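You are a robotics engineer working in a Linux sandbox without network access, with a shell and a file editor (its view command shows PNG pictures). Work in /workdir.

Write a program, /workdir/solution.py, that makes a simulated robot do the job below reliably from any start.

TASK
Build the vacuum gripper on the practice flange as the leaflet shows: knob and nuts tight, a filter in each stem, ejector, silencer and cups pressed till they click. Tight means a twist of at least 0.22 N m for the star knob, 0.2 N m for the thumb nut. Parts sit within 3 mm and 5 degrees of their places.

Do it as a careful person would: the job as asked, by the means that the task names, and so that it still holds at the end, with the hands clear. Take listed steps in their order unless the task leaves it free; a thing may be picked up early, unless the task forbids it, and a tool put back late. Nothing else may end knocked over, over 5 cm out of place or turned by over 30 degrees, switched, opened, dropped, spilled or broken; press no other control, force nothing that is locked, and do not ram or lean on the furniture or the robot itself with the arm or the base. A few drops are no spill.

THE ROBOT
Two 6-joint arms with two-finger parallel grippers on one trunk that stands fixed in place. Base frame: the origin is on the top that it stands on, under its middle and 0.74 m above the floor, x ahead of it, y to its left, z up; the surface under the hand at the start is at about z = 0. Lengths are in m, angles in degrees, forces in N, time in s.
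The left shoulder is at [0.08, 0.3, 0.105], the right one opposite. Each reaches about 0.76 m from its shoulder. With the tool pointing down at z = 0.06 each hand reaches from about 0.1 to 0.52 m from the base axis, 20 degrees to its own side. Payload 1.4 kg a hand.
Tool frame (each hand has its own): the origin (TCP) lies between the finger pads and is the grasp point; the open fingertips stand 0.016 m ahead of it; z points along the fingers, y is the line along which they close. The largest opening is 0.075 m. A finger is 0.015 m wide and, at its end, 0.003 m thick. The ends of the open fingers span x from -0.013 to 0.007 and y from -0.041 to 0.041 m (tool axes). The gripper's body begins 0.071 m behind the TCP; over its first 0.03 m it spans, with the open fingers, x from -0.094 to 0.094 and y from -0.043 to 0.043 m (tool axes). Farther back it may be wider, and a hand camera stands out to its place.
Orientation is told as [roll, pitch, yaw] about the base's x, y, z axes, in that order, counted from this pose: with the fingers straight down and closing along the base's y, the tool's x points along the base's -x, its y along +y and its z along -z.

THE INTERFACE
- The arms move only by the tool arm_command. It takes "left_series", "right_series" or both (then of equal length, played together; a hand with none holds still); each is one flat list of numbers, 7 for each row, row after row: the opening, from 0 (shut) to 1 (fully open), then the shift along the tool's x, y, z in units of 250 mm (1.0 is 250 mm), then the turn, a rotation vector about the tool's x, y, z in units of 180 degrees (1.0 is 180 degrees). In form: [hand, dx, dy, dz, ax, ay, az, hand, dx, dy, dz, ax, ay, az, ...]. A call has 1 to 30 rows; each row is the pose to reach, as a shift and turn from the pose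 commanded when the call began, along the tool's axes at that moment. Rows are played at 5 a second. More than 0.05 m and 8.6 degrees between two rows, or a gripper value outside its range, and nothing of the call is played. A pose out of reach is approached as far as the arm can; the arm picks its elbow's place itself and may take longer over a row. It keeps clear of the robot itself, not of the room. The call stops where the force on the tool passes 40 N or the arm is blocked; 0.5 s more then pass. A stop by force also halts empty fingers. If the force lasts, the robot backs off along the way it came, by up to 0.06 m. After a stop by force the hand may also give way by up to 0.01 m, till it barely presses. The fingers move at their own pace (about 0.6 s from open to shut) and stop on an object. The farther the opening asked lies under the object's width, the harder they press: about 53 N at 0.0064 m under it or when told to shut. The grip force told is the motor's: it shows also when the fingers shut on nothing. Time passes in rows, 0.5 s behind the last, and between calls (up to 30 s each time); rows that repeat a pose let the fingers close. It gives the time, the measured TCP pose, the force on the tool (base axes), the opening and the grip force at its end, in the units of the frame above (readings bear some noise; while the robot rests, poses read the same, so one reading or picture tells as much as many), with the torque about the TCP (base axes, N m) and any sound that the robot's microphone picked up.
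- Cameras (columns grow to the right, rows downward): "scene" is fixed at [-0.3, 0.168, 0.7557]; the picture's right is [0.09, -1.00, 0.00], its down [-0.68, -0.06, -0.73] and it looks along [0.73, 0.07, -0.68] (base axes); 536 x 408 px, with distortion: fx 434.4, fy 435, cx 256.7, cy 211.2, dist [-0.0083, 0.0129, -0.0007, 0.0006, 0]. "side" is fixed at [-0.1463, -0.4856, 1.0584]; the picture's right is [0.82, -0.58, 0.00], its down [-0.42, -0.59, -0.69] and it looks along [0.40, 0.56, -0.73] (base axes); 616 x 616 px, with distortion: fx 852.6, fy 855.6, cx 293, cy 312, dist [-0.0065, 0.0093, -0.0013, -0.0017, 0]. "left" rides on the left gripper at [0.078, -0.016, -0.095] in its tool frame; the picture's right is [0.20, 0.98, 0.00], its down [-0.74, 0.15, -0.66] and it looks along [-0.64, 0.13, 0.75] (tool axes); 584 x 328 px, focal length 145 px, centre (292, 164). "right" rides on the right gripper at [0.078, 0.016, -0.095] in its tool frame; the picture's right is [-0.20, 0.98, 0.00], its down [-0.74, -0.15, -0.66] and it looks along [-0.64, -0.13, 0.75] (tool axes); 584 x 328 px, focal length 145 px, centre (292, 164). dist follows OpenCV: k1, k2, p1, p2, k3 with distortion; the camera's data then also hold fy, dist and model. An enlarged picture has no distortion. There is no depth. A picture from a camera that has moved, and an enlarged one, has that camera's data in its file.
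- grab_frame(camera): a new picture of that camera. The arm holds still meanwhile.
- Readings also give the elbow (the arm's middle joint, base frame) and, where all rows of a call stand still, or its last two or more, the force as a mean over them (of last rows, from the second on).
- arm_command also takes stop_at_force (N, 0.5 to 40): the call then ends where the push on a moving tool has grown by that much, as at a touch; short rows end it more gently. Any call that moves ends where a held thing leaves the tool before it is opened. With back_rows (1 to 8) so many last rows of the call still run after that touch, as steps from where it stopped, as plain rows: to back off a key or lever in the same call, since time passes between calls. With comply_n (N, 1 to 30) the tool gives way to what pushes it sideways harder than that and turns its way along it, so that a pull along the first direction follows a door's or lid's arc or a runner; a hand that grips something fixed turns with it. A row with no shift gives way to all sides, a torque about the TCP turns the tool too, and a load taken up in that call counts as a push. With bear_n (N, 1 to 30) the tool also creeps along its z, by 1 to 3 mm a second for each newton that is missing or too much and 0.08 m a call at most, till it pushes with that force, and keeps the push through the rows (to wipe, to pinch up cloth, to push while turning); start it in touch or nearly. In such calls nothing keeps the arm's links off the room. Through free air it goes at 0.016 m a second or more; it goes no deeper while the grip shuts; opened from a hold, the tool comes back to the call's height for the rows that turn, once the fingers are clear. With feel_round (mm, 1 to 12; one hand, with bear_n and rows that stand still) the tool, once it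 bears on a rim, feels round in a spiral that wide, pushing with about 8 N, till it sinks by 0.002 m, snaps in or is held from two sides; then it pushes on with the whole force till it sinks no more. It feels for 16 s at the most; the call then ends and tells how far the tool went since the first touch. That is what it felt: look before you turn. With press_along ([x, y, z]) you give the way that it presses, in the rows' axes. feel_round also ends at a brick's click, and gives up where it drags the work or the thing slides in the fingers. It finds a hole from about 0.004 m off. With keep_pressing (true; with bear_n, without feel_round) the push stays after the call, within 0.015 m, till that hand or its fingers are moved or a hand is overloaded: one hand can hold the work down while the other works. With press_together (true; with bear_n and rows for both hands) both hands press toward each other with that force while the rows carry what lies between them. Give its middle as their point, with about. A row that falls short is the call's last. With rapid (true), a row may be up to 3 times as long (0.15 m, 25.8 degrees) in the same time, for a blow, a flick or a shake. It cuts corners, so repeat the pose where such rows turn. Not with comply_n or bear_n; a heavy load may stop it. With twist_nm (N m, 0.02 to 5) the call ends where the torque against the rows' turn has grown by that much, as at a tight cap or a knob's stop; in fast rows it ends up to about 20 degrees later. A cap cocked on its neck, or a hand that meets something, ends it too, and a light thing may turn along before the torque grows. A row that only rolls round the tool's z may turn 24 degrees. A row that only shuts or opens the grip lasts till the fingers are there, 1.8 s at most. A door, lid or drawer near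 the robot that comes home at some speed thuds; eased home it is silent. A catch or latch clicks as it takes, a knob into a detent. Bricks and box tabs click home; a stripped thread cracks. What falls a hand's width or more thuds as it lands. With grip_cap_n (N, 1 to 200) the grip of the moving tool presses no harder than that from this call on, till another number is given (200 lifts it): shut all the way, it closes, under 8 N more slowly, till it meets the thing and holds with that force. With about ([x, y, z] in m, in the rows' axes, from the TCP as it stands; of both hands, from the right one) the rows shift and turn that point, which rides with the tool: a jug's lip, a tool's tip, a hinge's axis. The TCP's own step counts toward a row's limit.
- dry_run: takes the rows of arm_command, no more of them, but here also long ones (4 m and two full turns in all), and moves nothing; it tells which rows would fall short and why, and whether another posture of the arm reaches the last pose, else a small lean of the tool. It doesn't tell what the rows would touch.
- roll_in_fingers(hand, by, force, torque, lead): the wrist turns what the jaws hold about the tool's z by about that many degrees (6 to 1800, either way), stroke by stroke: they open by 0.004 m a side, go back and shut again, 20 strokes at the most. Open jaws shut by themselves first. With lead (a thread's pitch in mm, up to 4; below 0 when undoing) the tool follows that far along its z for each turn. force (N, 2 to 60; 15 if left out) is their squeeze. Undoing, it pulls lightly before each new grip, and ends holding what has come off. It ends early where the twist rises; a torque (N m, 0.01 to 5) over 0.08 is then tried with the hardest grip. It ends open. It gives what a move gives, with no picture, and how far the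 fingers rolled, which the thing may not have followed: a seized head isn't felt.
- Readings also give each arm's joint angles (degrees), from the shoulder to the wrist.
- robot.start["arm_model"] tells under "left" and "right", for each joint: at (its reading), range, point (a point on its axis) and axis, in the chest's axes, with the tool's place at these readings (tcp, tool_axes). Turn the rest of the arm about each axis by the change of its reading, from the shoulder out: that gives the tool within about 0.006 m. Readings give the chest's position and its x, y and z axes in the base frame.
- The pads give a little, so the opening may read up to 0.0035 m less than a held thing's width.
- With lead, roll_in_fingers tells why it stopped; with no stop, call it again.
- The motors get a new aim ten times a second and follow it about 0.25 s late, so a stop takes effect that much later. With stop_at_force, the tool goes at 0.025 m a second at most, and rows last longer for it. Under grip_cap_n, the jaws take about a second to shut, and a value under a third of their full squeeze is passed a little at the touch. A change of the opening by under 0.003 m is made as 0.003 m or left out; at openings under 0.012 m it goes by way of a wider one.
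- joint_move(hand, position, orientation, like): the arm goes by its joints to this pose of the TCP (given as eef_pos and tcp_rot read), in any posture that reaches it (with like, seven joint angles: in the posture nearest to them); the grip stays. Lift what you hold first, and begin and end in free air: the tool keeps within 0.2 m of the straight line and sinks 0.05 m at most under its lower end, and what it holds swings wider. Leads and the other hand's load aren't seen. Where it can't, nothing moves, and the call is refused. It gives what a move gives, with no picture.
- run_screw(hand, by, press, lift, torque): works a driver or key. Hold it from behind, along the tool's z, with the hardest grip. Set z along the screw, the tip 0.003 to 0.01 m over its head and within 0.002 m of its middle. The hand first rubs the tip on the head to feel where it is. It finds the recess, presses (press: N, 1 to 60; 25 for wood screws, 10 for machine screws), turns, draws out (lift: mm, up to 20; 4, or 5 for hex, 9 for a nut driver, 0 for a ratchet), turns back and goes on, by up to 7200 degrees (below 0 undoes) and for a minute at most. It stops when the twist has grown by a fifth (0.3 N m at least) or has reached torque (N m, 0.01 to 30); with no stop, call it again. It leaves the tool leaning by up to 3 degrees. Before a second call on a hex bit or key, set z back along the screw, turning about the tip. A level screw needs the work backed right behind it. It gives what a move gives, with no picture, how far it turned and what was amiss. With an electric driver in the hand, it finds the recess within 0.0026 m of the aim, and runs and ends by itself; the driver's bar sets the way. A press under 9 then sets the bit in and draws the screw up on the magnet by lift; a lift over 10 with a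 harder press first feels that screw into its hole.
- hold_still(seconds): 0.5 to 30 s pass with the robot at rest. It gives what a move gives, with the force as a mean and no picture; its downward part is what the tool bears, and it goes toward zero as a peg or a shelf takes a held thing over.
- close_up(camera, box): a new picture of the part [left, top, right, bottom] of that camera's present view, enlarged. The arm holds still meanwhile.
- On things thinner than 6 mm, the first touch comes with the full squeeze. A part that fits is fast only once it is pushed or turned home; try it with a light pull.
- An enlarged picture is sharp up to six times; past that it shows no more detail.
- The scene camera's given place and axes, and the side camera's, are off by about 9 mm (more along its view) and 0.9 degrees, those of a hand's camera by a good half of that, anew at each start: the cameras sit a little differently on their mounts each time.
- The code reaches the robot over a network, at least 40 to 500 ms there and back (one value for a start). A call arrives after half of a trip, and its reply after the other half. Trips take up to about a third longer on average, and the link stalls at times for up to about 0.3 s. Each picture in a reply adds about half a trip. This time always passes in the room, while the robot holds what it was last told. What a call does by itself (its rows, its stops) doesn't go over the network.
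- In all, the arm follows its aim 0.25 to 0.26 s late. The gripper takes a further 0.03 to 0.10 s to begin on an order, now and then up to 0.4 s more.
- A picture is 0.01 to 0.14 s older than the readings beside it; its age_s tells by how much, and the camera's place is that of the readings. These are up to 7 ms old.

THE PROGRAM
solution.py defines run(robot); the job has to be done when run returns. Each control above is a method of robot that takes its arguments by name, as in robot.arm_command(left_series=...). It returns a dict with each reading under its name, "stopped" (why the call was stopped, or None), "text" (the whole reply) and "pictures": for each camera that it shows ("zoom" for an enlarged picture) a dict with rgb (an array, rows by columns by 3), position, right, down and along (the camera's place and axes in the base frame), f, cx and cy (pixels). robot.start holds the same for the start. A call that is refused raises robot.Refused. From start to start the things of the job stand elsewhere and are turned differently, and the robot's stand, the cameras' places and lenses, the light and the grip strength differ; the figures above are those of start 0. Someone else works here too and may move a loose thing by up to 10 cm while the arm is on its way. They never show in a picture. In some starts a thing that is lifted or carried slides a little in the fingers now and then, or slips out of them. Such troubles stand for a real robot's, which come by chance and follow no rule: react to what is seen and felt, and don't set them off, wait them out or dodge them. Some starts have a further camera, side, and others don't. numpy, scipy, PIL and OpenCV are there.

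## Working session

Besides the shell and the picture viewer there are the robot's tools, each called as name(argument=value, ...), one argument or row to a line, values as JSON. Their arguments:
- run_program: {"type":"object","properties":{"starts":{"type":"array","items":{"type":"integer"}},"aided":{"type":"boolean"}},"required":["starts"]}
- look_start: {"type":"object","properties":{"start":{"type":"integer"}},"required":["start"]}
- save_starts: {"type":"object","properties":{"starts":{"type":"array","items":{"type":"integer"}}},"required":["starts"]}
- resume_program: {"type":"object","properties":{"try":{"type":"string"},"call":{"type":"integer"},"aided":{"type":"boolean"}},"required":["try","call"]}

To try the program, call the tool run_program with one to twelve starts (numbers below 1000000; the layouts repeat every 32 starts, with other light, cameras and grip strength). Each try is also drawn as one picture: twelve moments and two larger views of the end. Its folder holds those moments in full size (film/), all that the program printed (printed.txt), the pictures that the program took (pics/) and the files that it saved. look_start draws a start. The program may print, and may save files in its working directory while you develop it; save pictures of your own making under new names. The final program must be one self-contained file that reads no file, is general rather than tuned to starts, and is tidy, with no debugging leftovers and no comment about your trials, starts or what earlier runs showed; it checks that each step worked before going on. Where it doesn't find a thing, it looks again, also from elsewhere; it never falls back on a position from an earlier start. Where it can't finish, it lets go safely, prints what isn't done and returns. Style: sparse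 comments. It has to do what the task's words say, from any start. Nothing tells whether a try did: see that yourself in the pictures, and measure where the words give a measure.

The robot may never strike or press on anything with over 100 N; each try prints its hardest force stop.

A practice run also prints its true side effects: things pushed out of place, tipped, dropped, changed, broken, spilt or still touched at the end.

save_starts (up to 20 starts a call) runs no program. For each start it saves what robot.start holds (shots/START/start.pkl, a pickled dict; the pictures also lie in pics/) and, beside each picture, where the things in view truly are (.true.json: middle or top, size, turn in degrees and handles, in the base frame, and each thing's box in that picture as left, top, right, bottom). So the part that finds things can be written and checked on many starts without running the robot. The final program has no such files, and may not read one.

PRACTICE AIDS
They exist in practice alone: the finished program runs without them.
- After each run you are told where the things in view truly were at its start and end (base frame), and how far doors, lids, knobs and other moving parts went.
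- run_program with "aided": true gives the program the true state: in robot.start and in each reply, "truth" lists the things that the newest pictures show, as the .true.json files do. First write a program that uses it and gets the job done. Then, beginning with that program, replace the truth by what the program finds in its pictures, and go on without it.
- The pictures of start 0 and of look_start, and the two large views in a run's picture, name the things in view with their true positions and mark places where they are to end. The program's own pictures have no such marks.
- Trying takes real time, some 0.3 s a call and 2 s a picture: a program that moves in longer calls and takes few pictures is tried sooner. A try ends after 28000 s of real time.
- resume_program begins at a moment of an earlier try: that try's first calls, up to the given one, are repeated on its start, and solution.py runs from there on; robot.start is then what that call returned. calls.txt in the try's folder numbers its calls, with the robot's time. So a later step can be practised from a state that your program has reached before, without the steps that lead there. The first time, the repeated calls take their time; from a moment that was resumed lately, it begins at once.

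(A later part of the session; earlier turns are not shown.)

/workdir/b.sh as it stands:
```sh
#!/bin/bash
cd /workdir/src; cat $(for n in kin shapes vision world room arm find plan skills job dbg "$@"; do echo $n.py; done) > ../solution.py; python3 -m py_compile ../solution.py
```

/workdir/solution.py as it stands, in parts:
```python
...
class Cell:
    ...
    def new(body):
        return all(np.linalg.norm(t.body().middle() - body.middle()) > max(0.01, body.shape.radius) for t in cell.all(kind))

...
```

```bash
cd /workdir && cat src/plan.py
```

```text
# ---------------------------------------------------------------- planning

# Per kind, in mm: the fingertips' height over the part's origin, its width in the grip, the opening to come at it with,
# and the heights over its seat at which it meets what takes it and at which it comes to rest.
Part = collections.namedtuple('Part', 'floor width opening entry rest')
PARTS = {kind: Part(*np.array(sizes) * MM) for kind, sizes in {
    'frame': (5, 48, 68, 30, 0), 'knob': (6, 34, 48, 14, 7), 'stem': (19, 21, 36, 10, 0), 'keeper': (1.5, 33, 50, 36, 0),
    'nut': (7, 25, 37, 12, 5), 'silencer': (15, 17, 33, 10, 0), 'ejector': (15, 21, 36, 10, 0), 'filter': (18, 10.5, 26, 12, 0),
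    'cup': (13, 38, 58, 20, 0)}.items()}
THREADS = {'knob': (1.25 * MM, 0.55), 'nut': (1.0 * MM, 0.45)}  # pitch, and the twist to read (N m), friction included
SNAPS = ('silencer', 'ejector', 'cup')
HEADINGS = {'frame': (0.0, math.pi), 'keeper': (math.pi / 2, -math.pi / 2)}
TILTS = np.radians([16, 10, 22, 28, 3, 33, 37, 41, 45, -6, -14, -22, -29])
SLEWS = np.radians(np.arange(-105, 106, 15))
HOVER, APPROACH = 0.045, 0.028
TURNING_TILTS = np.radians([*range(-48, -30, 2), *range(-30, 36, 6), *range(36, 51, 2)])
HOOK = np.array([0.002, 0, 0.012])
HOOK_SLEWS, HOOK_ROLLS = np.radians([0, -5, 5, -9, 9, -13, 13, -22, 22]), np.radians([-60, 60, -40, 40, -78, 78, -92, 92])
TUG, TUG_OPENING = 0.045, 0.028
PUSH_ANGLES = np.radians(list(itertools.product((0, -20, 20, -45, 45), (15, 30, -10, 45, 55, 65), (0, -45, 45, -85, 85))))
PINCH_TILTS, RUN_UP = np.radians(range(-54, 55, 9)), 0.018
TIP_CORNERS = np.array([(-7, 0, 13), (6, 0, 13)]) * MM

# The tool's pose in the part's frame, the part's turn in its seat, and how far the hand can turn it on from there.
Grip = collections.namedtuple('Grip', 'cost hold turn stroke tilt', defaults=(0, 0, 0))
NO_GRIP = Grip(math.inf, None)
Drag = collections.namedtuple('Drag', 'tips end angles play')
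Shove = collections.namedtuple('Shove', 'start way off opening place')


class Seat(Node):
    """A place for a part, on a thing or on the table."""

    def __init__(self, kind, local, parent=None, entry=0.0, final=False):
        super().__init__(local, parent)
        self.kind, self.entry, self.final = kind, entry, final
        self.part, self.grip, self.done, self.failed = None, NO_GRIP, False, []


def stance(kind, heading, tilt):
    R = tool_axes(heading, tilt)
    p = -0.012 * R[:, 2]
    p[2] = PARTS[kind].floor + 0.013 * math.cos(tilt) + 0.007 * abs(math.sin(tilt))
    return pose(p, R)


def best_heading(room, kind, T, tilt, rises, limit, headings):
    """The cost and heading of the handiest stance at a part's pose."""
    bearing, best = room.arm.bearing(T[:3, 3]) - yaw_of(T), (math.inf, 0.0)
    for cost, heading in sorted((0.12 * abs(wrap(h - bearing)), h) for h in headings or bearing + SLEWS):
        if cost >= best[0]:
            break
        strain = room.strain(T @ stance(kind, heading, tilt), PARTS[kind].opening, rises, min(limit, best[0] - cost))
        if strain < limit:
            best = min(best, (cost + strain, heading))
    return best


def best_stroke(room, kind, T, tilt, rises, limit):
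    """The cost, first heading and length of the longest clockwise stroke at a seat."""
    bearing, step = room.arm.bearing(T[:3, 3]) - yaw_of(T), math.radians(10)
    first, best = None, (math.inf, 0.0, 0.0)
    for heading in bearing + step * np.arange(10, -11, -1):
        if room.strain(T @ stance(kind, heading, tilt), PARTS[kind].opening, rises if first is None else rises[:1], limit) >= limit:
            first = None
        elif first is None:
            first = heading
        elif first - heading > 4.5 * step:
            best = min(best, (1.5 / (first - heading), first, first - heading))
    return best


def taking_cost(arm, kind, T, bodies, limit, tilts=TILTS):
    room = Room(arm, bodies + [Body(kind, T)])
    return min(best_heading(room, kind, T, tilt, (0, HOVER), limit, HEADINGS.get(kind))[0] + abs(tilt) for tilt in tilts)


def pressing_hold(arm, part, bodies):
    """The handiest hold from which a seated part can be pressed home, or None."""
    room, found = Room(arm, bodies), []
    bearing = arm.bearing(part.p) - yaw_of(part.T)
    for tilt, slew in itertools.product(TILTS, SLEWS):
        hold = stance(part.kind, bearing + slew, tilt)
        if arm.can_press(part.T @ hold, part.p):
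            strain = room.strain(part.T @ hold, PARTS[part.kind].opening, (0, HOVER / 2, HOVER), 0.95)
            if strain < 0.95:
                found.append((strain + abs(tilt - 0.2) + 0.12 * abs(slew), len(found), hold))
    return min(found)[2] if found else None


def liftable(arm, part, bodies):
    lift = np.vstack([apply(raised(part.T, rise), part.shape.points) for rise in (0.02, 0.035, 0.05, 0.07)])
    room = Room(arm, bodies)
    return room.clearance(lift, room.things).min() > (-0.002 if toppled(part.T) else 0.003)


def plan(arm, source, seat, before, after, limit):
    """The best grip to take a part from a pose, among the bodies before, to a seat, among the bodies after."""
    kind, best = seat.kind, NO_GRIP
    part, goal = Body(kind, source), Body(kind, seat.T)
    if toppled(source) or not liftable(arm, part, before):
        return best
    here, there = Room(arm, before + [part]), Room(arm, after + [goal])
    rises = (0, seat.entry, seat.entry + APPROACH)
    for tilt in TILTS:
        for headings in [[h] for h in HEADINGS[kind]] if kind == 'frame' else [HEADINGS.get(kind)]:
            cost = 0.5 * abs(tilt - TILTS[0]) + 0.3 * seat.failed.count(tilt) + 0.2 * (seat.final and kind in SNAPS and tilt > 0.5)
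            if cost < best.cost:
                taking, heading = best_heading(here, kind, source, tilt, (0, HOVER / 2, HOVER), limit, headings)
                cost += taking
            if cost >= best.cost:
                continue
            if seat.final and kind in THREADS:
                giving, last, stroke = best_stroke(there, kind, seat.T, tilt, rises, limit)
            else:
                giving, last, stroke = *best_heading(there, kind, seat.T, tilt, rises, limit, headings), 0
            if cost + giving < best.cost:
                best = Grip(cost + giving, stance(kind, heading, tilt), last - heading, stroke, tilt)
    return best


def free_spots(arm, part, bodies):
    """Poses on the bench with room around them for a part, the handiest first."""
    flange, room, shape = arm.cell.all('flange')[0], Room(arm, bodies), part.shape
    rim = shape.points[::1 + len(shape.points) // 40] * [1, 1, 0]
    turns, spots = np.radians([0, 25, -25] if part.kind in OBLONG else [0]), []
    for x, y, turn in itertools.product(np.arange(-0.39, 0.4, 0.03), np.arange(-0.3, 0.13, 0.03), turns):
        p = apply(flange.T, [x, y, 0]) * [1, 1, 0] - shape.bottom * UP
        if 0.22 < arm.away(p) < 0.44:
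            yaws = [arm.bearing(p) + turn - heading for heading in HEADINGS.get(part.kind, [0])]
            T = pose(p, rz(min(yaws, key=lambda yaw: abs(wrap(yaw - yaw_of(part.T))))))
            room_left = room.clearance(np.vstack([apply(T, rim + z * UP) for z in (0.01, 0.045)])).min()
            if room_left > 0.02 and apply(inv(flange.T) @ T, rim)[:, 1].min() > -0.33:
                spots.append((0.5 * np.linalg.norm(p - part.p) + 0.1 * abs(turn) - 5 * min(room_left, 0.06), len(spots), T))
    return [T for *_, T in sorted(spots)]


def pinch(part, waist, heading, tilt):
    """The tool's pose with the pads around a point of a part in any pose, and their tips clear of what it rests on."""
    R = tool_axes(heading, tilt)
    T = pose(apply(part.T, waist) - 0.007 * R[:, 2], R)
    return raised(T, max(0, part.floor() + 0.002 - apply(T, TIP_CORNERS)[:, 2].min()))


def pinches(arm, part, bodies, lean, limit):
    """The handiest holds on a round part from which the hand can put it down at a lean, each with the hand's tilt then."""
    kind, axis, room, found = part.kind, part.T[:3, 2], Room(arm, bodies + [part]), []
    slack = math.radians(RESTS[kind].slack if lean == 0 else 12)
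    headings = arm.bearing(part.middle()) + SLEWS if axis[2] < -0.99 else math.atan2(axis[1], axis[0]) + np.array([0, math.pi])
    for waist in RESTS[kind].waists:
        for heading, tilt in itertools.product(headings, TURNING_TILTS):
            T, ends = pinch(part, waist * MM * UP, heading, tilt), []
            hold = inv(part.T) @ T
            for last in TURNING_TILTS:
                R = tool_axes(0, last) @ hold[:3, :3].T
                miss = abs(lean_of(R) - math.radians(lean)) / slack
                low = 1 - lowest(placed(resting(kind, R, part.T[:3, 3], 0) @ hold, room.sole)) / 0.018 if miss < 1 else math.inf
                ends += [(0.4 * miss + max(0, low) + 0.3 * abs(last), last)] * bool(low < limit)
            strain = room.strain(T, PARTS[kind].opening, (0, HOVER / 2, HOVER), limit) if ends else math.inf
            found += [(strain + 0.2 * abs(tilt) + cost, len(found), last, hold) for cost, last in sorted(ends)[:1] if strain < limit]
        if found:
            return [(last, hold) for *_, last, hold in sorted(found)[:4]]
    return []


def landings(arm, kind, holds, bodies, spots, limit):
    """Seats, with their grips, in which a pinched part can be put down; spot by spot, the handiest first."""
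    room = Room(arm, bodies)
    for spot, slew in itertools.product(spots, sorted(SLEWS, key=abs)):
        for last, hold in holds:
            seat = Seat(kind, resting(kind, tool_axes(arm.bearing(spot) + slew, last) @ hold[:3, :3].T, spot, 0))
            seat.grip = Grip(room.strain(seat.T @ hold, PARTS[kind].opening, (0, APPROACH), limit), hold)
            if seat.grip.cost < limit:
                yield seat
                break


def plan_turn(arm, part, bodies, spots):
    """The next step that brings a toppled part upright: a quarter turn, or else a move to where that can be made."""
    lying = RESTS[part.kind].leans[1]
    now, then = (180, lying) if lean_of(part.T) > 2.4 else (lying, 0)
    for lean, limit in itertools.product((then, now), (0.7, 0.9)) if liftable(arm, part, bodies) else ():
        seats = landings(arm, part.kind, pinches(arm, part, bodies, lean, limit), bodies, spots, limit)
        for seat in itertools.islice(seats, 0, 150, 7 if lean == 180 else 1):
            R = rz(math.atan2(seat.T[1, 2], seat.T[0, 2])) @ ry(math.radians(lean))
            laid = Body(part.kind, resting(part.kind, R, Body(part.kind, seat.T).middle(), 0))
            if lean == then or pinches(arm, laid, bodies, then, 0.7):
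                return seat
    return None


def hook_pose(arm, tip, slew, tilt, roll):
    R = tool_axes(arm.bearing(tip) + slew, tilt) @ rz(roll)
    return pose(tip - R @ HOOK, R)


def hook_point(arm, keeper):
    """Where shut fingertips catch a keeper: in its nearer hole."""
    hole = min((apply(keeper.T, [0, s * STEM_AT[1] * MM, 0]) for s in (-1, 1)), key=arm.away)
    return hole + 0.001 * rz(arm.bearing(hole))[:, 0] + 0.003 * UP


def drag_path(arm, keeper, veer, bend):
    """Places of the fingertips, which sink to the table, veer aside for some steps and then head for the arm's foot,
    and poses of the keeper, which trails them."""
    tips, poses = [hook_point(arm, keeper)], [pose(keeper.p * [1, 1, 0])]
    for step in range(16):
        tip = (tips[-1] - 0.02 * rz(arm.bearing(tips[-1]) + veer * (step < bend))[:, 0]) * [1, 1, 0]
        x, y, _ = trail = unit(poses[-1][:3, 3] - tip)
        poses.append(pose(tip + 0.06 * trail, rz(math.atan2(x, -y))))
        tips.append(tip + max(0.0005, tips[-1][2] - 0.007) * UP)
    return tips, poses


def eased(arm, start, tip, slew, tilt, roll):
    """The hand straightens up as it comes nearer."""
    return hook_pose(arm, tip, slew, math.asin(max(0.4, math.sin(tilt) - 2.6 * (arm.away(start) - arm.away(tip)))), roll)


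def hook_angles(room, start, liked):
    """Slews, tilts and rolls at which the hand can hook a point, the handiest and those with the liked roll first."""
    found = []
    for slew, roll in itertools.product(HOOK_SLEWS, HOOK_ROLLS):
        best = (math.inf, 0.0)
        for tilt in itertools.takewhile(lambda tilt: tilt < best[1] + 0.1 or best[0] == math.inf, np.radians(np.arange(28, 73, 1.2))):
            strain = room.strain(hook_pose(room.arm, start, slew, tilt, roll), 0, (0, 0.024), 1)
            if strain < 1:
                best = min(best, (2 * strain + tilt, tilt))
        if best[0] < math.inf:
            found.append((best[0] + 0.5 * abs(slew) + 0.3 * abs(abs(roll) - 1.05) - 0.4 * (roll == liked), slew, best[1], roll))
    return [angles for _, *angles in sorted(found)]


def plan_drag(arm, keeper, bodies, play, roll=None):
    """The path and the hand's angles by which a far keeper can be drawn to where the hand can take it,
    even if it comes to lie turned by the play (degrees) and that many millimetres short."""
    start, room = hook_point(arm, keeper), Room(arm, bodies)
    outward, ways = unit((start - keeper.p) * [1, 1, 0]), []
    for veer, bend in [(0, 0)] + list(itertools.product(np.radians([-12, 12, -24, 24, -36, 36, -48, 48, -60]), (4, 9))):
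        tips, poses = drag_path(arm, keeper, veer, bend)
        if (tips[1] - start) @ outward < 0.002:
            continue
        swept = np.array([apply(T, [[0, y, 0.005] for y in (-0.055, 0, 0.06)]) for T in poses])
        margins = np.minimum.accumulate(room.clearance(swept[3:].reshape(-1, 3)).reshape(-1, 3).min(1))
        ways += [(0.3 * abs(veer) + 0.03 * n - 10 * min(margins[n - 3], 0.05), tips[:n + 1], poses[n])
                 for n in range(4, len(tips), 2) if margins[n - 3] > 0.027 and arm.away(poses[n][:3, 3]) < 0.61]
    choices = hook_angles(room, start, roll)
    for limit, (_, tips, end) in itertools.product((0.6, 0.9), sorted(ways, key=lambda way: way[0]) if choices else []):
        short = play * MM * rz(arm.bearing(end[:3, 3]))[:, 0]
        ends = [end] + [nudged(end, np.r_[short, 0, 0, math.radians(s * play)]) for s in (-1, 1)]
        if all(taking_cost(arm, 'keeper', T, bodies, 0.6 if T is end else 0.8, np.radians([16, 28, 35, 41, 45])) < math.inf for T in ends):
            for angles in choices:
                if all(room.strain(eased(arm, start, tip, *angles), 0) < limit for tip in tips[:1:-2]):
                    return Drag(tips, end, angles, play)
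    return None


def corner_pose(arm, keeper, angles, back=0.0):
    """The rolled hand with its fingers above and below a keeper's nearest corner, or so far back from there along the rest."""
    corner = min((np.array([11 * i, 62 * j, 3]) * MM for i, j in CORNERS), key=lambda p: arm.away(apply(keeper.T, p)))
    shift = keeper.T[:3, 0] * [1, 1, 0] * math.copysign(back, corner[0])
    return pose(shift) @ hook_pose(arm, apply(keeper.T, corner), *angles)


def plan_tug(arm, keeper, bodies, short=0.0):
    """The hand's angles for pinching a very far keeper by a corner that overhangs its rest, or None."""
    room, best = Room(arm, bodies), (1.2, ())
    if keeper.p[2] < 0.008 or arm.away(keeper.p) < 0.73:
        return None
    for angles in itertools.product(*map(np.radians, (range(-30, 31, 2), range(58, 74, 2), (-84, 84)))):
        strain = room.strain(corner_pose(arm, keeper, angles, short), TUG_OPENING, limit=best[0])
        if strain < best[0]:
            best = min(best, (max(strain, room.strain(corner_pose(arm, keeper, angles, TUG + 0.025), TUG_OPENING, (0, 0.03))), angles))
    return best[1] or None


def openness(room, p):
    """How much room there is over a place on the bench, less how far it lies out of the nearer arm's easy reach."""
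    away = min(arm.away(p) for arm in room.arm.cell.arms)
    return min(0.06, room.clearance(p * [1, 1, 0] + np.outer([0.01, 0.05, 0.08], UP)).min()) - max(0, 0.4 * (away - 0.44), 0.24 - away)


def shove_ways(room, part, pinched):
    """The headings and lengths by which a part could slide toward the open, the most useful first.
    Unless it is pinched, a lying or oblong part goes only lengthwise or crosswise."""
    points, middle, ways = apply(part.T, part.shape.points) + 0.003 * UP, part.middle(), []
    x, y, _ = part.T[:3, 0 if part.kind in OBLONG else 2]
    headings = math.atan2(y, x) + np.radians(range(0, 360, 20 if pinched or math.hypot(x, y) < 0.5 else 90))
    for heading, length in itertools.product(headings, (0.025, 0.045, 0.07)):
        d = rz(heading)[:, 0]
        margins = [room.clearance(points + s * d).min() for s in np.linspace(0, length, 5)]
        gain = openness(room, middle + length * d) - openness(room, middle)
        if gain > 0.008 and min(margins) > min(margins[0], 0.004) - 0.001:
            ways.append((-gain, heading, length))
    return [way for _, *way in sorted(ways)]


def sliding_holds(arm, part):
    """Openings and poses of the hand around a part: across it, anywhere along it, or from end to end if it lies."""
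    axis = np.eye(3)[1 if part.kind == 'keeper' else 2]
    (x, y, z), span = part.T[:3, :3] @ axis, part.shape.points @ axis
    headings = arm.bearing(part.middle()) + SLEWS if abs(z) > 0.99 else math.atan2(y, x) + np.array([0, math.pi])
    choices = [(PARTS[part.kind].opening, waist, headings) for waist in np.linspace(span.min() + 0.004, span.max() - 0.004, 5)]
    if abs(z) < 0.2 and np.ptp(span) < OPENING - 0.014:
        choices.append((np.ptp(span) + 0.014, (span.min() + span.max()) / 2, headings + math.pi / 2))
    return [(opening, pinch(part, waist * axis, heading, tilt)) for opening, waist, headings in choices
            for heading, tilt in itertools.product(headings, PINCH_TILTS) if part.kind != 'frame']


def pushes(arm, part, heading):
    """Openings and poses of the shut hand behind a part."""
    line, floor = pose(part.middle() * [1, 1, 0], rz(heading)), part.floor()
    rear = apply(inv(line), np.vstack(part.pieces()))[:, 0].min()
    poses = [hook_pose(arm, apply(line, [rear - RUN_UP, 0, 0]), *angles) for angles in PUSH_ANGLES]
    return [(0, raised(T, floor + 0.004 - apply(T, TIP_CORNERS)[:, 2].min())) for T in poses]


def plan_shove(arm, part, bodies, pinched):
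    """How a part can be slid toward the open, pinched or else ahead of the shut fingers; or None."""
    room, around = Room(arm, bodies), Room(arm, bodies + [part])

    @functools.cache
    def starts(heading):
        holds = sliding_holds(arm, part) if pinched else pushes(arm, part, heading)
        return sorted((around.strain(T, opening), k, opening, T) for k, (opening, T) in enumerate(holds))

    for heading, length in shove_ways(room, part, pinched):
        way = (length if pinched else length + RUN_UP / 2) * rz(heading)[:, 0]
        for limit, (strain, _, opening, T) in itertools.product((0.5, 0.85), starts(pinched or heading)):
            if strain < limit and all(room.strain(pose(s * way) @ T, opening) < limit for s in np.linspace(1, 0.15, 6)):
                for off in (0.09 * UP, 0.03 * UP - 0.08 * T[:3, 2], 0.015 * UP - 0.06 * T[:3, 2]):
                    if all(around.strain(pose(s * off + end) @ T, opening) < limit for s in np.linspace(1, 0.15, 6) for end in (0, way)):
                        return Shove(T, way, off, opening, part.T[:3, 3])
    return None
```

```bash
cd /workdir && head -c 1500 runs/074_start1016/calls.txt; echo; ls runs/074_start1016/pics | wc -l; ls runs/074_start1016/pics | grep png | tr '\n' ' ' | head -c 3000; echo; ls *.py *.sh; cat src/dbg.py | head -80
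```

```text
1 0.7 s close_up
2 1.9 s close_up
3 2.2 s close_up
4 4.8 s arm_command
5 6.0 s arm_command
6 7.0 s arm_command
7 7.2 s close_up
8 8.3 s arm_command
9 8.4 s close_up
10 10.0 s arm_command
11 10.1 s grab_frame
12 11.0 s close_up
13 12.2 s close_up
14 12.5 s close_up
15 12.8 s close_up
16 13.2 s grab_frame
17 14.2 s close_up
18 14.5 s close_up
19 14.7 s close_up
20 15.0 s close_up
21 15.3 s close_up
22 15.7 s close_up
23 16.0 s grab_frame
24 17.0 s close_up
25 17.3 s close_up
26 17.5 s close_up
27 17.8 s close_up
28 18.0 s close_up
29 18.2 s close_up
30 18.4 s close_up
31 18.7 s close_up
32 18.9 s close_up
33 19.1 s close_up
34 19.5 s close_up
35 19.8 s close_up
36 20.0 s close_up
37 28.4 s arm_command
38 28.5 s close_up
39 34.4 s arm_command
40 36.0 s arm_command
41 38.9 s arm_command
42 39.0 s close_up
43 42.1 s arm_command
44 45.0 s arm_command
45 46.6 s arm_command
46 48.0 s arm_command
47 49.5 s arm_command
48 50.9 s arm_command
49 52.3 s arm_command
50 53.7 s arm_command
51 55.1 s arm_command
52 57.2 s arm_command
53 58.6 s arm_command
54 61.1 s arm_command
55 61.2 s grab_frame
56 62.2 s close_up
57 64.5 s arm_command
58 64.6 s close_up
59 66.0 s arm_command
60 66.1 s close_up
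61 67.7 s arm_command
62 70.5 s arm_command
63 71.5 s arm_command
64 72.9 s arm_command
65 74.4 s arm_command
66 74.5 s close_up
67 77.6 s arm_command
68 77.7 s close_up
69 81.0 s arm_command
70 82.0 s arm_command
71 83.0 s arm_command
72 84.6 s arm_command
73 84.7 s close_up
74 91.4 s arm_command
75
330
000_left.png 000_right.png 000_scene.png 000_side.png 001_zoom.png 002_zoom.png 003_zoom.png 008_zoom.png 010_zoom.png 012_left.png 013_zoom.png 015_zoom.png 016_zoom.png 017_zoom.png 018_side.png 019_zoom.png 020_zoom.png 021_zoom.png 022_zoom.png 023_zoom.png 024_zoom.png 025_scene.png 026_zoom.png 027_zoom.png 028_zoom.png 029_zoom.png 030_zoom.png 031_zoom.png 032_zoom.png 033_zoom.png 034_zoom.png 035_zoom.png 036_zoom.png 037_zoom.png 038_zoom.png 041_zoom.png 046_zoom.png 063_left.png 064_zoom.png 066_zoom.png 068_zoom.png 076_zoom.png 079_zoom.png 085_zoom.png 088_zoom.png 093_zoom.png 111_left.png 112_zoom.png 114_zoom.png 116_zoom.png 122_zoom.png 129_left.png 130_zoom.png 133_zoom.png 135_zoom.png 141_zoom.png 148_left.png 149_zoom.png 151_left.png 152_zoom.png 155_zoom.png 157_zoom.png 162_zoom.png 165_zoom.png 171_left.png 172_zoom.png 175_left.png 176_zoom.png 179_zoom.png 181_zoom.png 186_zoom.png 188_zoom.png 192_zoom.png 193_zoom.png 194_zoom.png 197_zoom.png 206_zoom.png 208_zoom.png 211_zoom.png 219_zoom.png 221_zoom.png 224_zoom.png 227_zoom.png 230_zoom.png 231_zoom.png 232_zoom.png 235_zoom.png 245_zoom.png 252_zoom.png 272_zoom.png 278_zoom.png 298_zoom.png 305_zoom.png 322_zoom.png 325_zoom.png 326_zoom.png 327_zoom.png 329_left.png 330_zoom.png 331_zoom.png 332_zoom.png 337_zoom.png 339_zoom.png 344_zoom.png 346_zoom.png 349_zoom.png 353_zoom.png 361_zoom.png 363_zoom.png 365_zoom.png 373_zoom.png 375_zoom.png 377_zoom.png 380_zoom.png 385_zoom.png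 386_zoom.png 387_zoom.png 391_zoom.png 399_zoom.png 401_zoom.png 403_zoom.png 410_zoom.png 413_zoom.png 416_zoom.png 419_zoom.png 425_zoom.png 427_zoom.png 429_zoom.png 437_zoom.png 439_zoom.png 442_zoom.png 445_zoom.png 451_zoom.png 453_zoom.png 455_zoom.png 460_zoom.png 463_zoom.png 466_zoom.png 467_zoom.png 468_zoom.png 471_zoom.png 479_zoom.png 482_left.png 483_zoom.png 488_left.png 489_zoom.png 495_left.png 496_zoom.png 497_side.png 498_zoom.png 503_left.png 504_side.png 505_zoom.png 511_left.png 512_side.png 513_zoom.png 518_left.png 519_side.png 520_zoom.png 526_left.png 527_side.png 528_zoom.png 533_left.png 534_side.png 535_zoom.png 
_all.py
all.sh
b.sh
build.sh
cal.py
calls.py
calls2.py
devlib.py
dm.py
dr.py
dr2.py
dr3.py
dr4.py
dr5.py
dr6.py
dr7.py
dr8.py
e.py
ed.py
final.py
idv.py
jq.py
kf.py
last.sh
lay.py
leaf.py
leaf2.py
mont.py
refine.py
replay.py
rp.py
sim.py
sl.py
sl2.py
solution.py
strip.py
study.py
study2.py
study3.py
sv.py
sv2.py
t.py
t2.py
tfind.py
top.py
ts.py
ts2.py
world0.py


import pickle, sys, types, os, time, traceback
np.set_printoptions(precision=2, suppress=True, linewidth=250)
LOG, NOTES, KEEP, BUDGET = [], None, True, [1700]


class Spent(Exception):
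    pass


def note(*a):
    print(f'[{SPY.n} {SPY.clock:.0f}]', *a, file=NOTES, flush=True)


class Spy:
    def __init__(self, robot):
        self.robot, self.n, self.start, self.Refused, self.truth, self.clock = robot, 0, robot.start, robot.Refused, {}, 0
        self.text = open('texts.txt', 'w')

    def __getattr__(self, name):
        def call(**a):
            if self.n > BUDGET[0]: raise Spent()
            r = getattr(self.robot, name)(**a)
            self.n += 1
            self.clock = r.get('clock', self.clock)
            if KEEP:
                slim = {k: v for k, v in r.items() if k != 'pictures'}
                slim['pictures'] = {c: dict(p, rgb=cv2.imencode('.png', p['rgb'])[1]) for c, p in (r.get('pictures') or {}).items()}
                LOG.append((self.n, name, a, slim))
            if r.get('truth'): self.truth = r['truth']
            lines = [l for l in r['text'].split('\n') if not l.startswith(('left_', 'right_', 'chest', 'clock', 'truth', 'left joints', 'right joints'))]
            print(self.n, r.get('clock'), name, {k: v for k, v in a.items() if 'series' not in k}, r['stopped'], ' | '.join(lines)[:600], file=self.text, flush=True)
            if r.get('heard') or r['stopped']: note('HEARD' if r.get('heard') else 'STOP', r.get('heard'), r['stopped'])
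            return r
        return call


class Dump(pickle.Pickler):
    def persistent_id(self, o):
        if isinstance(o, Spy): return ('spy', '')
        if isinstance(o, Shape): return ('shape', [k for k, v in SHAPES.items() if v is o][0])
        if isinstance(o, type) and globals().get(o.__name__) is o: return ('class', o.__name__)


class Load(pickle.Unpickler):
    def persistent_load(self, p):
        return SPY if p[0] == 'spy' else SHAPES[p[1]] if p[0] == 'shape' else globals()[p[1]]


def checkpoint(builder, seat):
    if seat.done: return
    for c in builder.cell.belief.nodes:
        if isinstance(c, Camera): c.lens.rgb = c.lens.image = c.lens.blocked = None; c.lens.slopes = {}
    if KEEP:
        with open(f'ck_{SPY.n}.pkl', 'wb') as f: Dump(f).dump(builder)
    note('=====', seat.kind, builder.seats.index(seat), 'real %.0f' % (time.time() - T0), 'cpu %.0f' % time.process_time())


def restore(run, n):
    SPY.n = n
    return Load(open(f'/workdir/runs/{run}/ck_{n}.pkl', 'rb')).load()


def draw(fit, things):
    name = ' '.join(f'{t.kind[:4]}{int(s * 100)}/{n}' for t, s, n in zip(things, fit.support, fit.count) if n >= 12)
    note('   look', fit.view.camera.name, name, 'x2 %.0f' % (fit.x @ fit.x), '' if fit.sound() else 'UNSOUND')
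    if not KEEP: return
    os.makedirs('fits', exist_ok=True)
    im = cv2.resize(fit.view.rgb[:, :, ::-1].copy(), None, fx=1.5, fy=1.5, interpolation=cv2.INTER_CUBIC)
    uv = fit.samples()[0]
    found = getattr(fit, 'found', [])
    for u, f in zip(uv, found if len(found) == len(uv) else np.zeros(len(uv), bool)):
        cv2.circle(im, tuple(int(x) for x in np.round(((u + 0.5) * 1.5 - 0.5) * 16)), 10, (0, 255, 255) if f else (255, 0, 255), -1, cv2.LINE_AA, 4)
    cv2.putText(im, f'{SPY.n} {name}', (4, 16), 0, 0.5, (0, 0, 255), 1)
    k = 0
    while os.path.exists(f'fits/{SPY.n:04d}_{k}.jpg'): k += 1
    cv2.imwrite(f'fits/{SPY.n:04d}_{k}.jpg', im)
```

```bash
cd /workdir && ./b.sh && sed -n 80,140p src/dbg.py; cat rp.py | head -50; cat sv.py | head -50
```

```text
def show(T):
    return f'{np.round(T[:3, 3] * 1e3, 1)} {np.round(np.degrees(Rotation.from_matrix(T[:3, :3]).as_euler("xyz")), 1)}'


main = run


def run(robot):
    global SPY, NOTES, T0
    NOTES, SPY, T0 = open('notes.txt', 'w'), Spy(robot), time.time()
    try:
        main(SPY)
    except Exception:
        print(traceback.format_exc()[-1500:])
    finally:
        pickle.dump(LOG, open('log.pkl', 'wb'))
        print('calls', SPY.n, 'real', round(time.time() - T0), 'cpu', round(time.process_time()))
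"""Replays a run from a checkpoint with its own solution.py; returns the module's globals for hooks."""
import sys, os, pickle, cv2, numpy as np, types, io
class End(BaseException): pass
def load(run, patch=lambda s:s):
    d=f'/workdir/runs/{run}'
    LOG={n:(nm,a,r) for n,nm,a,r in pickle.load(open(d+'/log.pkl','rb'))}
    os.makedirs('/tmp/rp/'+run,exist_ok=True); os.chdir('/tmp/rp/'+run)
    m=types.ModuleType('solution'); sys.modules['solution']=m; g=m.__dict__
    exec(compile(patch(open(d+'/solution.py').read()),'s','exec'),g)
    def rows(a): return len(a.get('left_series',a.get('right_series',[])))//7
    class Fake:
        Refused=RuntimeError; start={}
        def __getattr__(s,name):
            def call(**a):
                if g['SPY'].n+1 not in LOG: raise End
                nm,aa,r=LOG[g['SPY'].n+1]
                if nm!=name: print('diverged',g['SPY'].n+1,nm,name); raise End
                return dict(r,pictures={c:dict(p,rgb=cv2.imdecode(p['rgb'],1)) for c,p in r['pictures'].items()})
            return call
    def shake(n):
        if n not in LOG or LOG[n][0]!='arm_command': return False
        a=LOG[n][1]; s=np.array(a.get('left_series',a.get('right_series'))).reshape(-1,7)
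        if len(s)<11: return False
        d=np.diff(s[-11:,4:],axis=0); return ((d[:7]*d[1:8]).sum(1)<0).all()
    g['Arm'].off=lambda self,T: 1.0 if shake(g['SPY'].n+1) else 0.0
    g['SPY']=g['Spy'](Fake()); g['NOTES']=open('notes.txt','w'); g['KEEP']=False; g['T0']=0
    cks=sorted(int(f[3:-4]) for f in os.listdir(d) if f.startswith('ck_'))
    return g,LOG,cks
import sys
kind,lean,how=sys.argv[1],int(sys.argv[2]),sys.argv[3]
sys.argv=['ts.py','065_start189','none']; exec(open('/workdir/ts.py').read())
b=g['restore']('065_start189',360); g['note']=lambda *a:None
fl=b.fitted[0]
for o in b.cell.arms: o.parked=False
seat=[s for s in b.seats if s.kind==kind][-1]
base=[fl.body()]+[t.body() for t in b.cell.all('tray')]+[Body(s.kind,s.T) for s in b.seats if s is not seat and ORDER.index(s.kind)<=ORDER.index(kind)]
rng=np.random.default_rng(1)
def ok(part):
    for a in b.cell.arms:
        if a.away(part.middle())>0.62: continue
        if not liftable(a,part,base): return False
        if lean==0:
            if taking_cost(a,kind,part.T,base,0.85)<math.inf: return True
        elif any(pinches(a,part,base,l,0.9) for l in (0,RESTS[kind].leans[1])): return True
    return False
t=time.time()
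for y in np.arange(0.15,-0.2,-0.03):
    row=''
    for x in np.arange(-0.21,0.22,0.03):
        p=apply(fl.T,[x,y,0]); part=Body(kind,resting(kind,rz(rng.uniform(0,6.3))@ry(math.radians(lean)),p,0))
        if Room(b.main,base).clearance(apply(part.T,part.shape.points)).min()<0: row+=' #'; continue
        if ok(part): row+=' .'; continue
        r='X'
        for step in (1,2,3):
            ps=None
            for pinched,a in itertools.product((True,False),b.cell.arms):
                ps=ps or a.away(p)<0.75 and plan_shove(a,part,base,pinched)
            if not ps: break
            d=ps.way; part=Body(kind,pose(d*(1-(not ps.opening)*0.018/np.linalg.norm(d)))@part.T); r='x'
            if ok(part): r=str(step) if ps.opening else 'abc'[step-1]; break
        row+=' '+r
    print('%5.2f'%y,row,flush=True)
print(kind,lean,time.time()-t)
```

run_program(
  starts=[1016],
  aided=true,
)

```text
start 1016: the program ran to its end; ended at 1865 s after 1068 calls; force stops 0; side effects: none; picture: runs/075_start1016/film.png
truly, at the start (base frame, m): gripper frame middle [0.592, 0.501, 0.02], turned -159.0 degrees; cup stem middle [0.456, 0.03, 0.029], turned -136.0 degrees; filter middle [0.422, 0.066, 0.016], turned -136.0 degrees; cup stem middle [0.422, -0.003, 0.029], turned -136.0 degrees; filter middle [0.387, 0.033, 0.016], turned -136.0 degrees; cup stem middle [0.387, -0.036, 0.029], turned -136.0 degrees; filter middle [0.353, 0.0, 0.016], turned -136.0 degrees; cup stem middle [0.353, -0.069, 0.029], turned -136.0 degrees; filter middle [0.318, -0.033, 0.016], turned -136.0 degrees; keeper plate middle [0.717, 0.4, 0.016], turned -29.0 degrees; keeper plate middle [0.78, 0.366, 0.016], turned -29.0 degrees; star knob middle [0.247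, 0.31, 0.008], turned -134.0 degrees; suction cup middle [0.455, 0.143, 0.018], turned -162.0 degrees; suction cup middle [0.363, 0.19, 0.018], turned -96.0 degrees; suction cup middle [0.305, 0.106, 0.018], turned -148.0 degrees; suction cup middle [0.231, 0.056, 0.018], turned -125.0 degrees
truly, at the end (base frame, m): gripper frame middle [0.487, 0.295, 0.062], turned -135.0 degrees; cup stem middle [0.39, 0.269, 0.073], turned -107.0 degrees; filter middle [0.39, 0.269, 0.098], turned -112.0 degrees; cup stem middle [0.46, 0.198, 0.073], turned -110.0 degrees; filter middle [0.461, 0.198, 0.098], turned -101.0 degrees; cup stem middle [0.583, 0.321, 0.073], turned -88.0 degrees; filter middle [0.584, 0.321, 0.098], turned -88.0 degrees; cup stem middle [0.513, 0.391, 0.073], turned -72.0 degrees; filter middle [0.513, 0.391, 0.098], turned -66.0 degrees; keeper plate middle [0.425, 0.233, 0.066], turned -135.0 degrees; keeper plate middle [0.549, 0.356, 0.066], turned -135.0 degrees; star knob middle [0.486, 0.295, 0.066], turned -127.0 degrees; suction cup middle [0.46, 0.198, 0.107], turned -149.0 degrees; suction cup middle [0.39, 0.269, 0.107], turned -81.0 degrees; suction cup middle [0.513, 0.392, 0.107], turned -97.0 degrees; suction cup middle [0.583, 0.321, 0.107], turned -69.0 degrees
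frame: the arm stopped (stopped in row 5 (left hand): the held thing left the tool; the commanded pose is now the measured one)
frame: the filter was not where it had been
stem: the stem was not where it had been
cup: the arm stopped (stopped in row 2 (left hand): the arm was blocked; the commanded pose is now the measured one)
cup: the arm stopped (stopped in row 8 (left hand): the held thing left the tool; the commanded pose is now the measured one)
The gripper is built.
calls 1068 real 2013 cpu 273
```

```bash
cd /workdir && cp old/final_074.py solution.py && grep -v "  look\|  at \|drawn\|  over" runs/075_start1016/notes.txt | sed -n 1,75p | cut -c1-220; rm -f v/*.png; python3 - <<'E'
from PIL import Image, ImageDraw
d='runs/074_start1016/pics/'
names=['063_left','111_left','129_left','148_left','151_left','171_left','175_left','329_left','482_left']
im=Image.new('RGB',(584*3,328*3))
for i,n in enumerate(names):
    a=Image.open(d+n+'.png').convert('RGB'); ImageDraw.Draw(a).text((5,5),n,fill=(255,0,0)); im.paste(a,(584*(i%3),328*(i//3)))
im.save('v/a.png')
E
```

```text
[0 0]    candidate flange [598.6  -7.2   0. ] [  0.   0. 135.] 0.53
[1 0]    candidate flange [752.5 377.5   0. ] [  0.   0. 150.] 0.70
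[1 0]    candidate flange [488.6 285.9   0. ] [ 0.  0. 45.] 0.55
[1 0]    candidate flange [803.8 179.7   0. ] [ 0.  0. 75.] 0.52
[4 5] route [(0, 7)] cost 3 worst 0.00
[9 9] route [(0, 7)] cost 3 worst 0.00
[11 11] leaflet left 0.40 [ 10. 286.   0.] [0. 0. 0.]
[11 11]    candidate frame [583.1 498.9   0. ] [ 0.   0.  22.5] 0.67
[12 11] found frame left [591.6 500.8   0. ] [  -0.    -0.  -158.6]
[12 11]    candidate keeper [784.6 366.    0. ] [  0.   0. 150.] 0.73
[12 11]    candidate keeper [722.1 341.    0. ] [ 0.  0. 60.] 0.58
[12 11]    candidate keeper [715.9 400.4   0. ] [  0.    0.  142.5] 0.52
[13 11] found keeper left [782.1 364.6  10.7] [ -0.1  -0.3 151.9]
[15 11] found keeper left [716.9 398.9  11.7] [ -0.   -0.3 151.6]
[15 11]    candidate cup [463. 131.   0.] [0. 0. 0.] 0.86
[16 11] found cup left [454.2 140.5  -0. ] [-0. -0.  0.]
[16 11]    candidate knob [454. 794.   0.] [0. 0. 0.] 0.57
[18 11] leaflet side 0.24 [  4. 292.   0.] [0. 0. 1.]
[18 11]    candidate tray [378.9  -9.9   0. ] [ 0.  0. 45.] 0.54
[19 11] found tray side [379.9 -10.1   0. ] [  -0.     0.  -136.2]
[19 11]    candidate cup [349. 179.   0.] [0. 0. 0.] 0.83
[19 11]    candidate cup [292.  95.   0.] [0. 0. 0.] 0.68
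[19 11]    candidate cup [322. 116.   0.] [0. 0. 0.] 0.60
[19 11]    candidate cup [379. 200.   0.] [0. 0. 0.] 0.60
[20 11] found cup side [362.1 187.9  -0.1] [-0.  0. -0.]
[21 11] found cup side [303.8 104.1  -0.1] [-0.  0. -0.]
[23 11]    candidate knob [253. 314.   0.] [0. 0. 0.] 0.79
[24 11] found knob side [244.9 309.3   0. ] [ 0. -0. -0.]
[25 11] leaflet scene 0.67 [ 16. 288.   0.] [0.  0.  0.5]
[26 11]    loosened stem 0.05 -> 0.00
[27 11]    loosened stem 0.08 -> 0.00
[28 11]    loosened stem 0.06 -> 0.03
[29 11]    loosened stem 0.05 -> 0.00
[30 11]    loosened filter 0.00 -> 0.00
[31 11]    loosened filter 0.00 -> 0.66
[32 11]    loosened filter 0.00 -> 0.00
[33 11]    loosened filter 0.00 -> 0.00
[34 11]    loosened silencer 0.00 -> 0.33
[35 11]    loosened ejector 0.01 -> 0.02
[35 11]    candidate cup [235.  53.   0.] [0. 0. 0.] 0.89
[36 11] found cup scene [227.   55.1  -0. ] [ 0. -0. -0.]
[36 11]    candidate nut [238. 191.   0.] [0. 0. 0.] 0.89
[36 11]    candidate nut [223. 131.   0.] [0. 0. 0.] 0.89
[37 11] found nut scene [239.1 191.7   0. ] [ 0. -0. -0.]
[38 11] found nut scene [222.1 131.8   0. ] [ 0. -0. -0.]
[38 11] ===== frame 0 real 39 cpu 12
[38 11] drag [716.3 399.   11.4] [ -0.   -0.4 151.3] -> [636.9 382.9   0. ] [ 0.   0.  98.4] [  0.  46. -60.] 18
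[38 11] route [(0, 7)] cost 10 worst 0.00
[40 29]    loosened keeper 0.71 -> 0.72
[44 39]    loosened keeper 0.49 -> 0.51
[55 59] route [(0, 7)] cost 9 worst 0.00
[57 62]    candidate keeper [615.8 400.4   0. ] [  0.    0.  127.5] 0.87
[58 62] found keeper left [624.4 402.5   0.3] [  0.2  -0.1 125.3]
[58 62] set aside frame [590.8 501.2   0. ] [  -0.    -0.  -158.9] -> [400.4 549.8   0. ] [   0.     0.  -143.7] 0.18
[58 62] route [(0, 7)] cost 5 worst 0.00
[63 72] take frame [-1.24  0.11 -0.64] [-0.7  0.  -0.1]
[64 73] took frame 0.0479 [ 7.5  0.  19.8] [-180.    37.4    0. ]
[67 76] lifted [ 7.4  0.2 19.8] [179.9  37.5  -0.1] [ 1.   0.5 -2.7]
[67 76] route [(0, 7)] cost 6 worst 0.08
[74 86] drag [625.  403.6  -0.3] [  0.1  -0.5 125.3] -> [580.  409.6   0. ] [ 0.   0.  76.7] [  0.  28. -60.] 18
[74 86] route [(0, 7)] cost 7 worst 0.12
[88 112] route [(0, 7)] cost 9 worst 0.00
[90 115]    candidate keeper [565.8 434.8   0. ] [  0.    0.  112.5] 0.73
[90 115]    candidate keeper [612.7 453.5   0. ] [  0.    0.  112.5] 0.51
[91 115] found keeper left [572.6 439.1   1.8] [  0.4  -0.8 111.1]
[91 115] set aside keeper [572.6 439.1   1.8] [  0.4  -0.8 111.1] -> [463.7 443.8  -0. ] [  0.    0.  134.6] 0.20
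[91 115] route [(0, 7)] cost 3 worst 0.00
[96 121] take keeper [ 0.14 -0.76 -0.07] [-0.1 -0.2 -0.2]
[97 122] took keeper 0.0328 [ 3.2 -0.  16.4] [-151.9    0.    90. ]
[100 125]    loosened keeper 0.79 -> 0.80
[100 125] lifted [ 2.3  0.  17. ] [-151.9   -0.3   90.2] [-0.8  0.9 -0.1]
[100 125] route [(0, 7)] cost 4 worst 0.07
[103 129] STOP None stopped in row 5 (left hand): the held thing left the tool; the commanded pose is now the measured one
[103 129] TROUBLE the arm stopped (stopped in row 5 (left hand): the held thing left the tool; the commanded pose is now the measured one)
[106 133] route [(0, 7)] cost 5 worst 0.00
```

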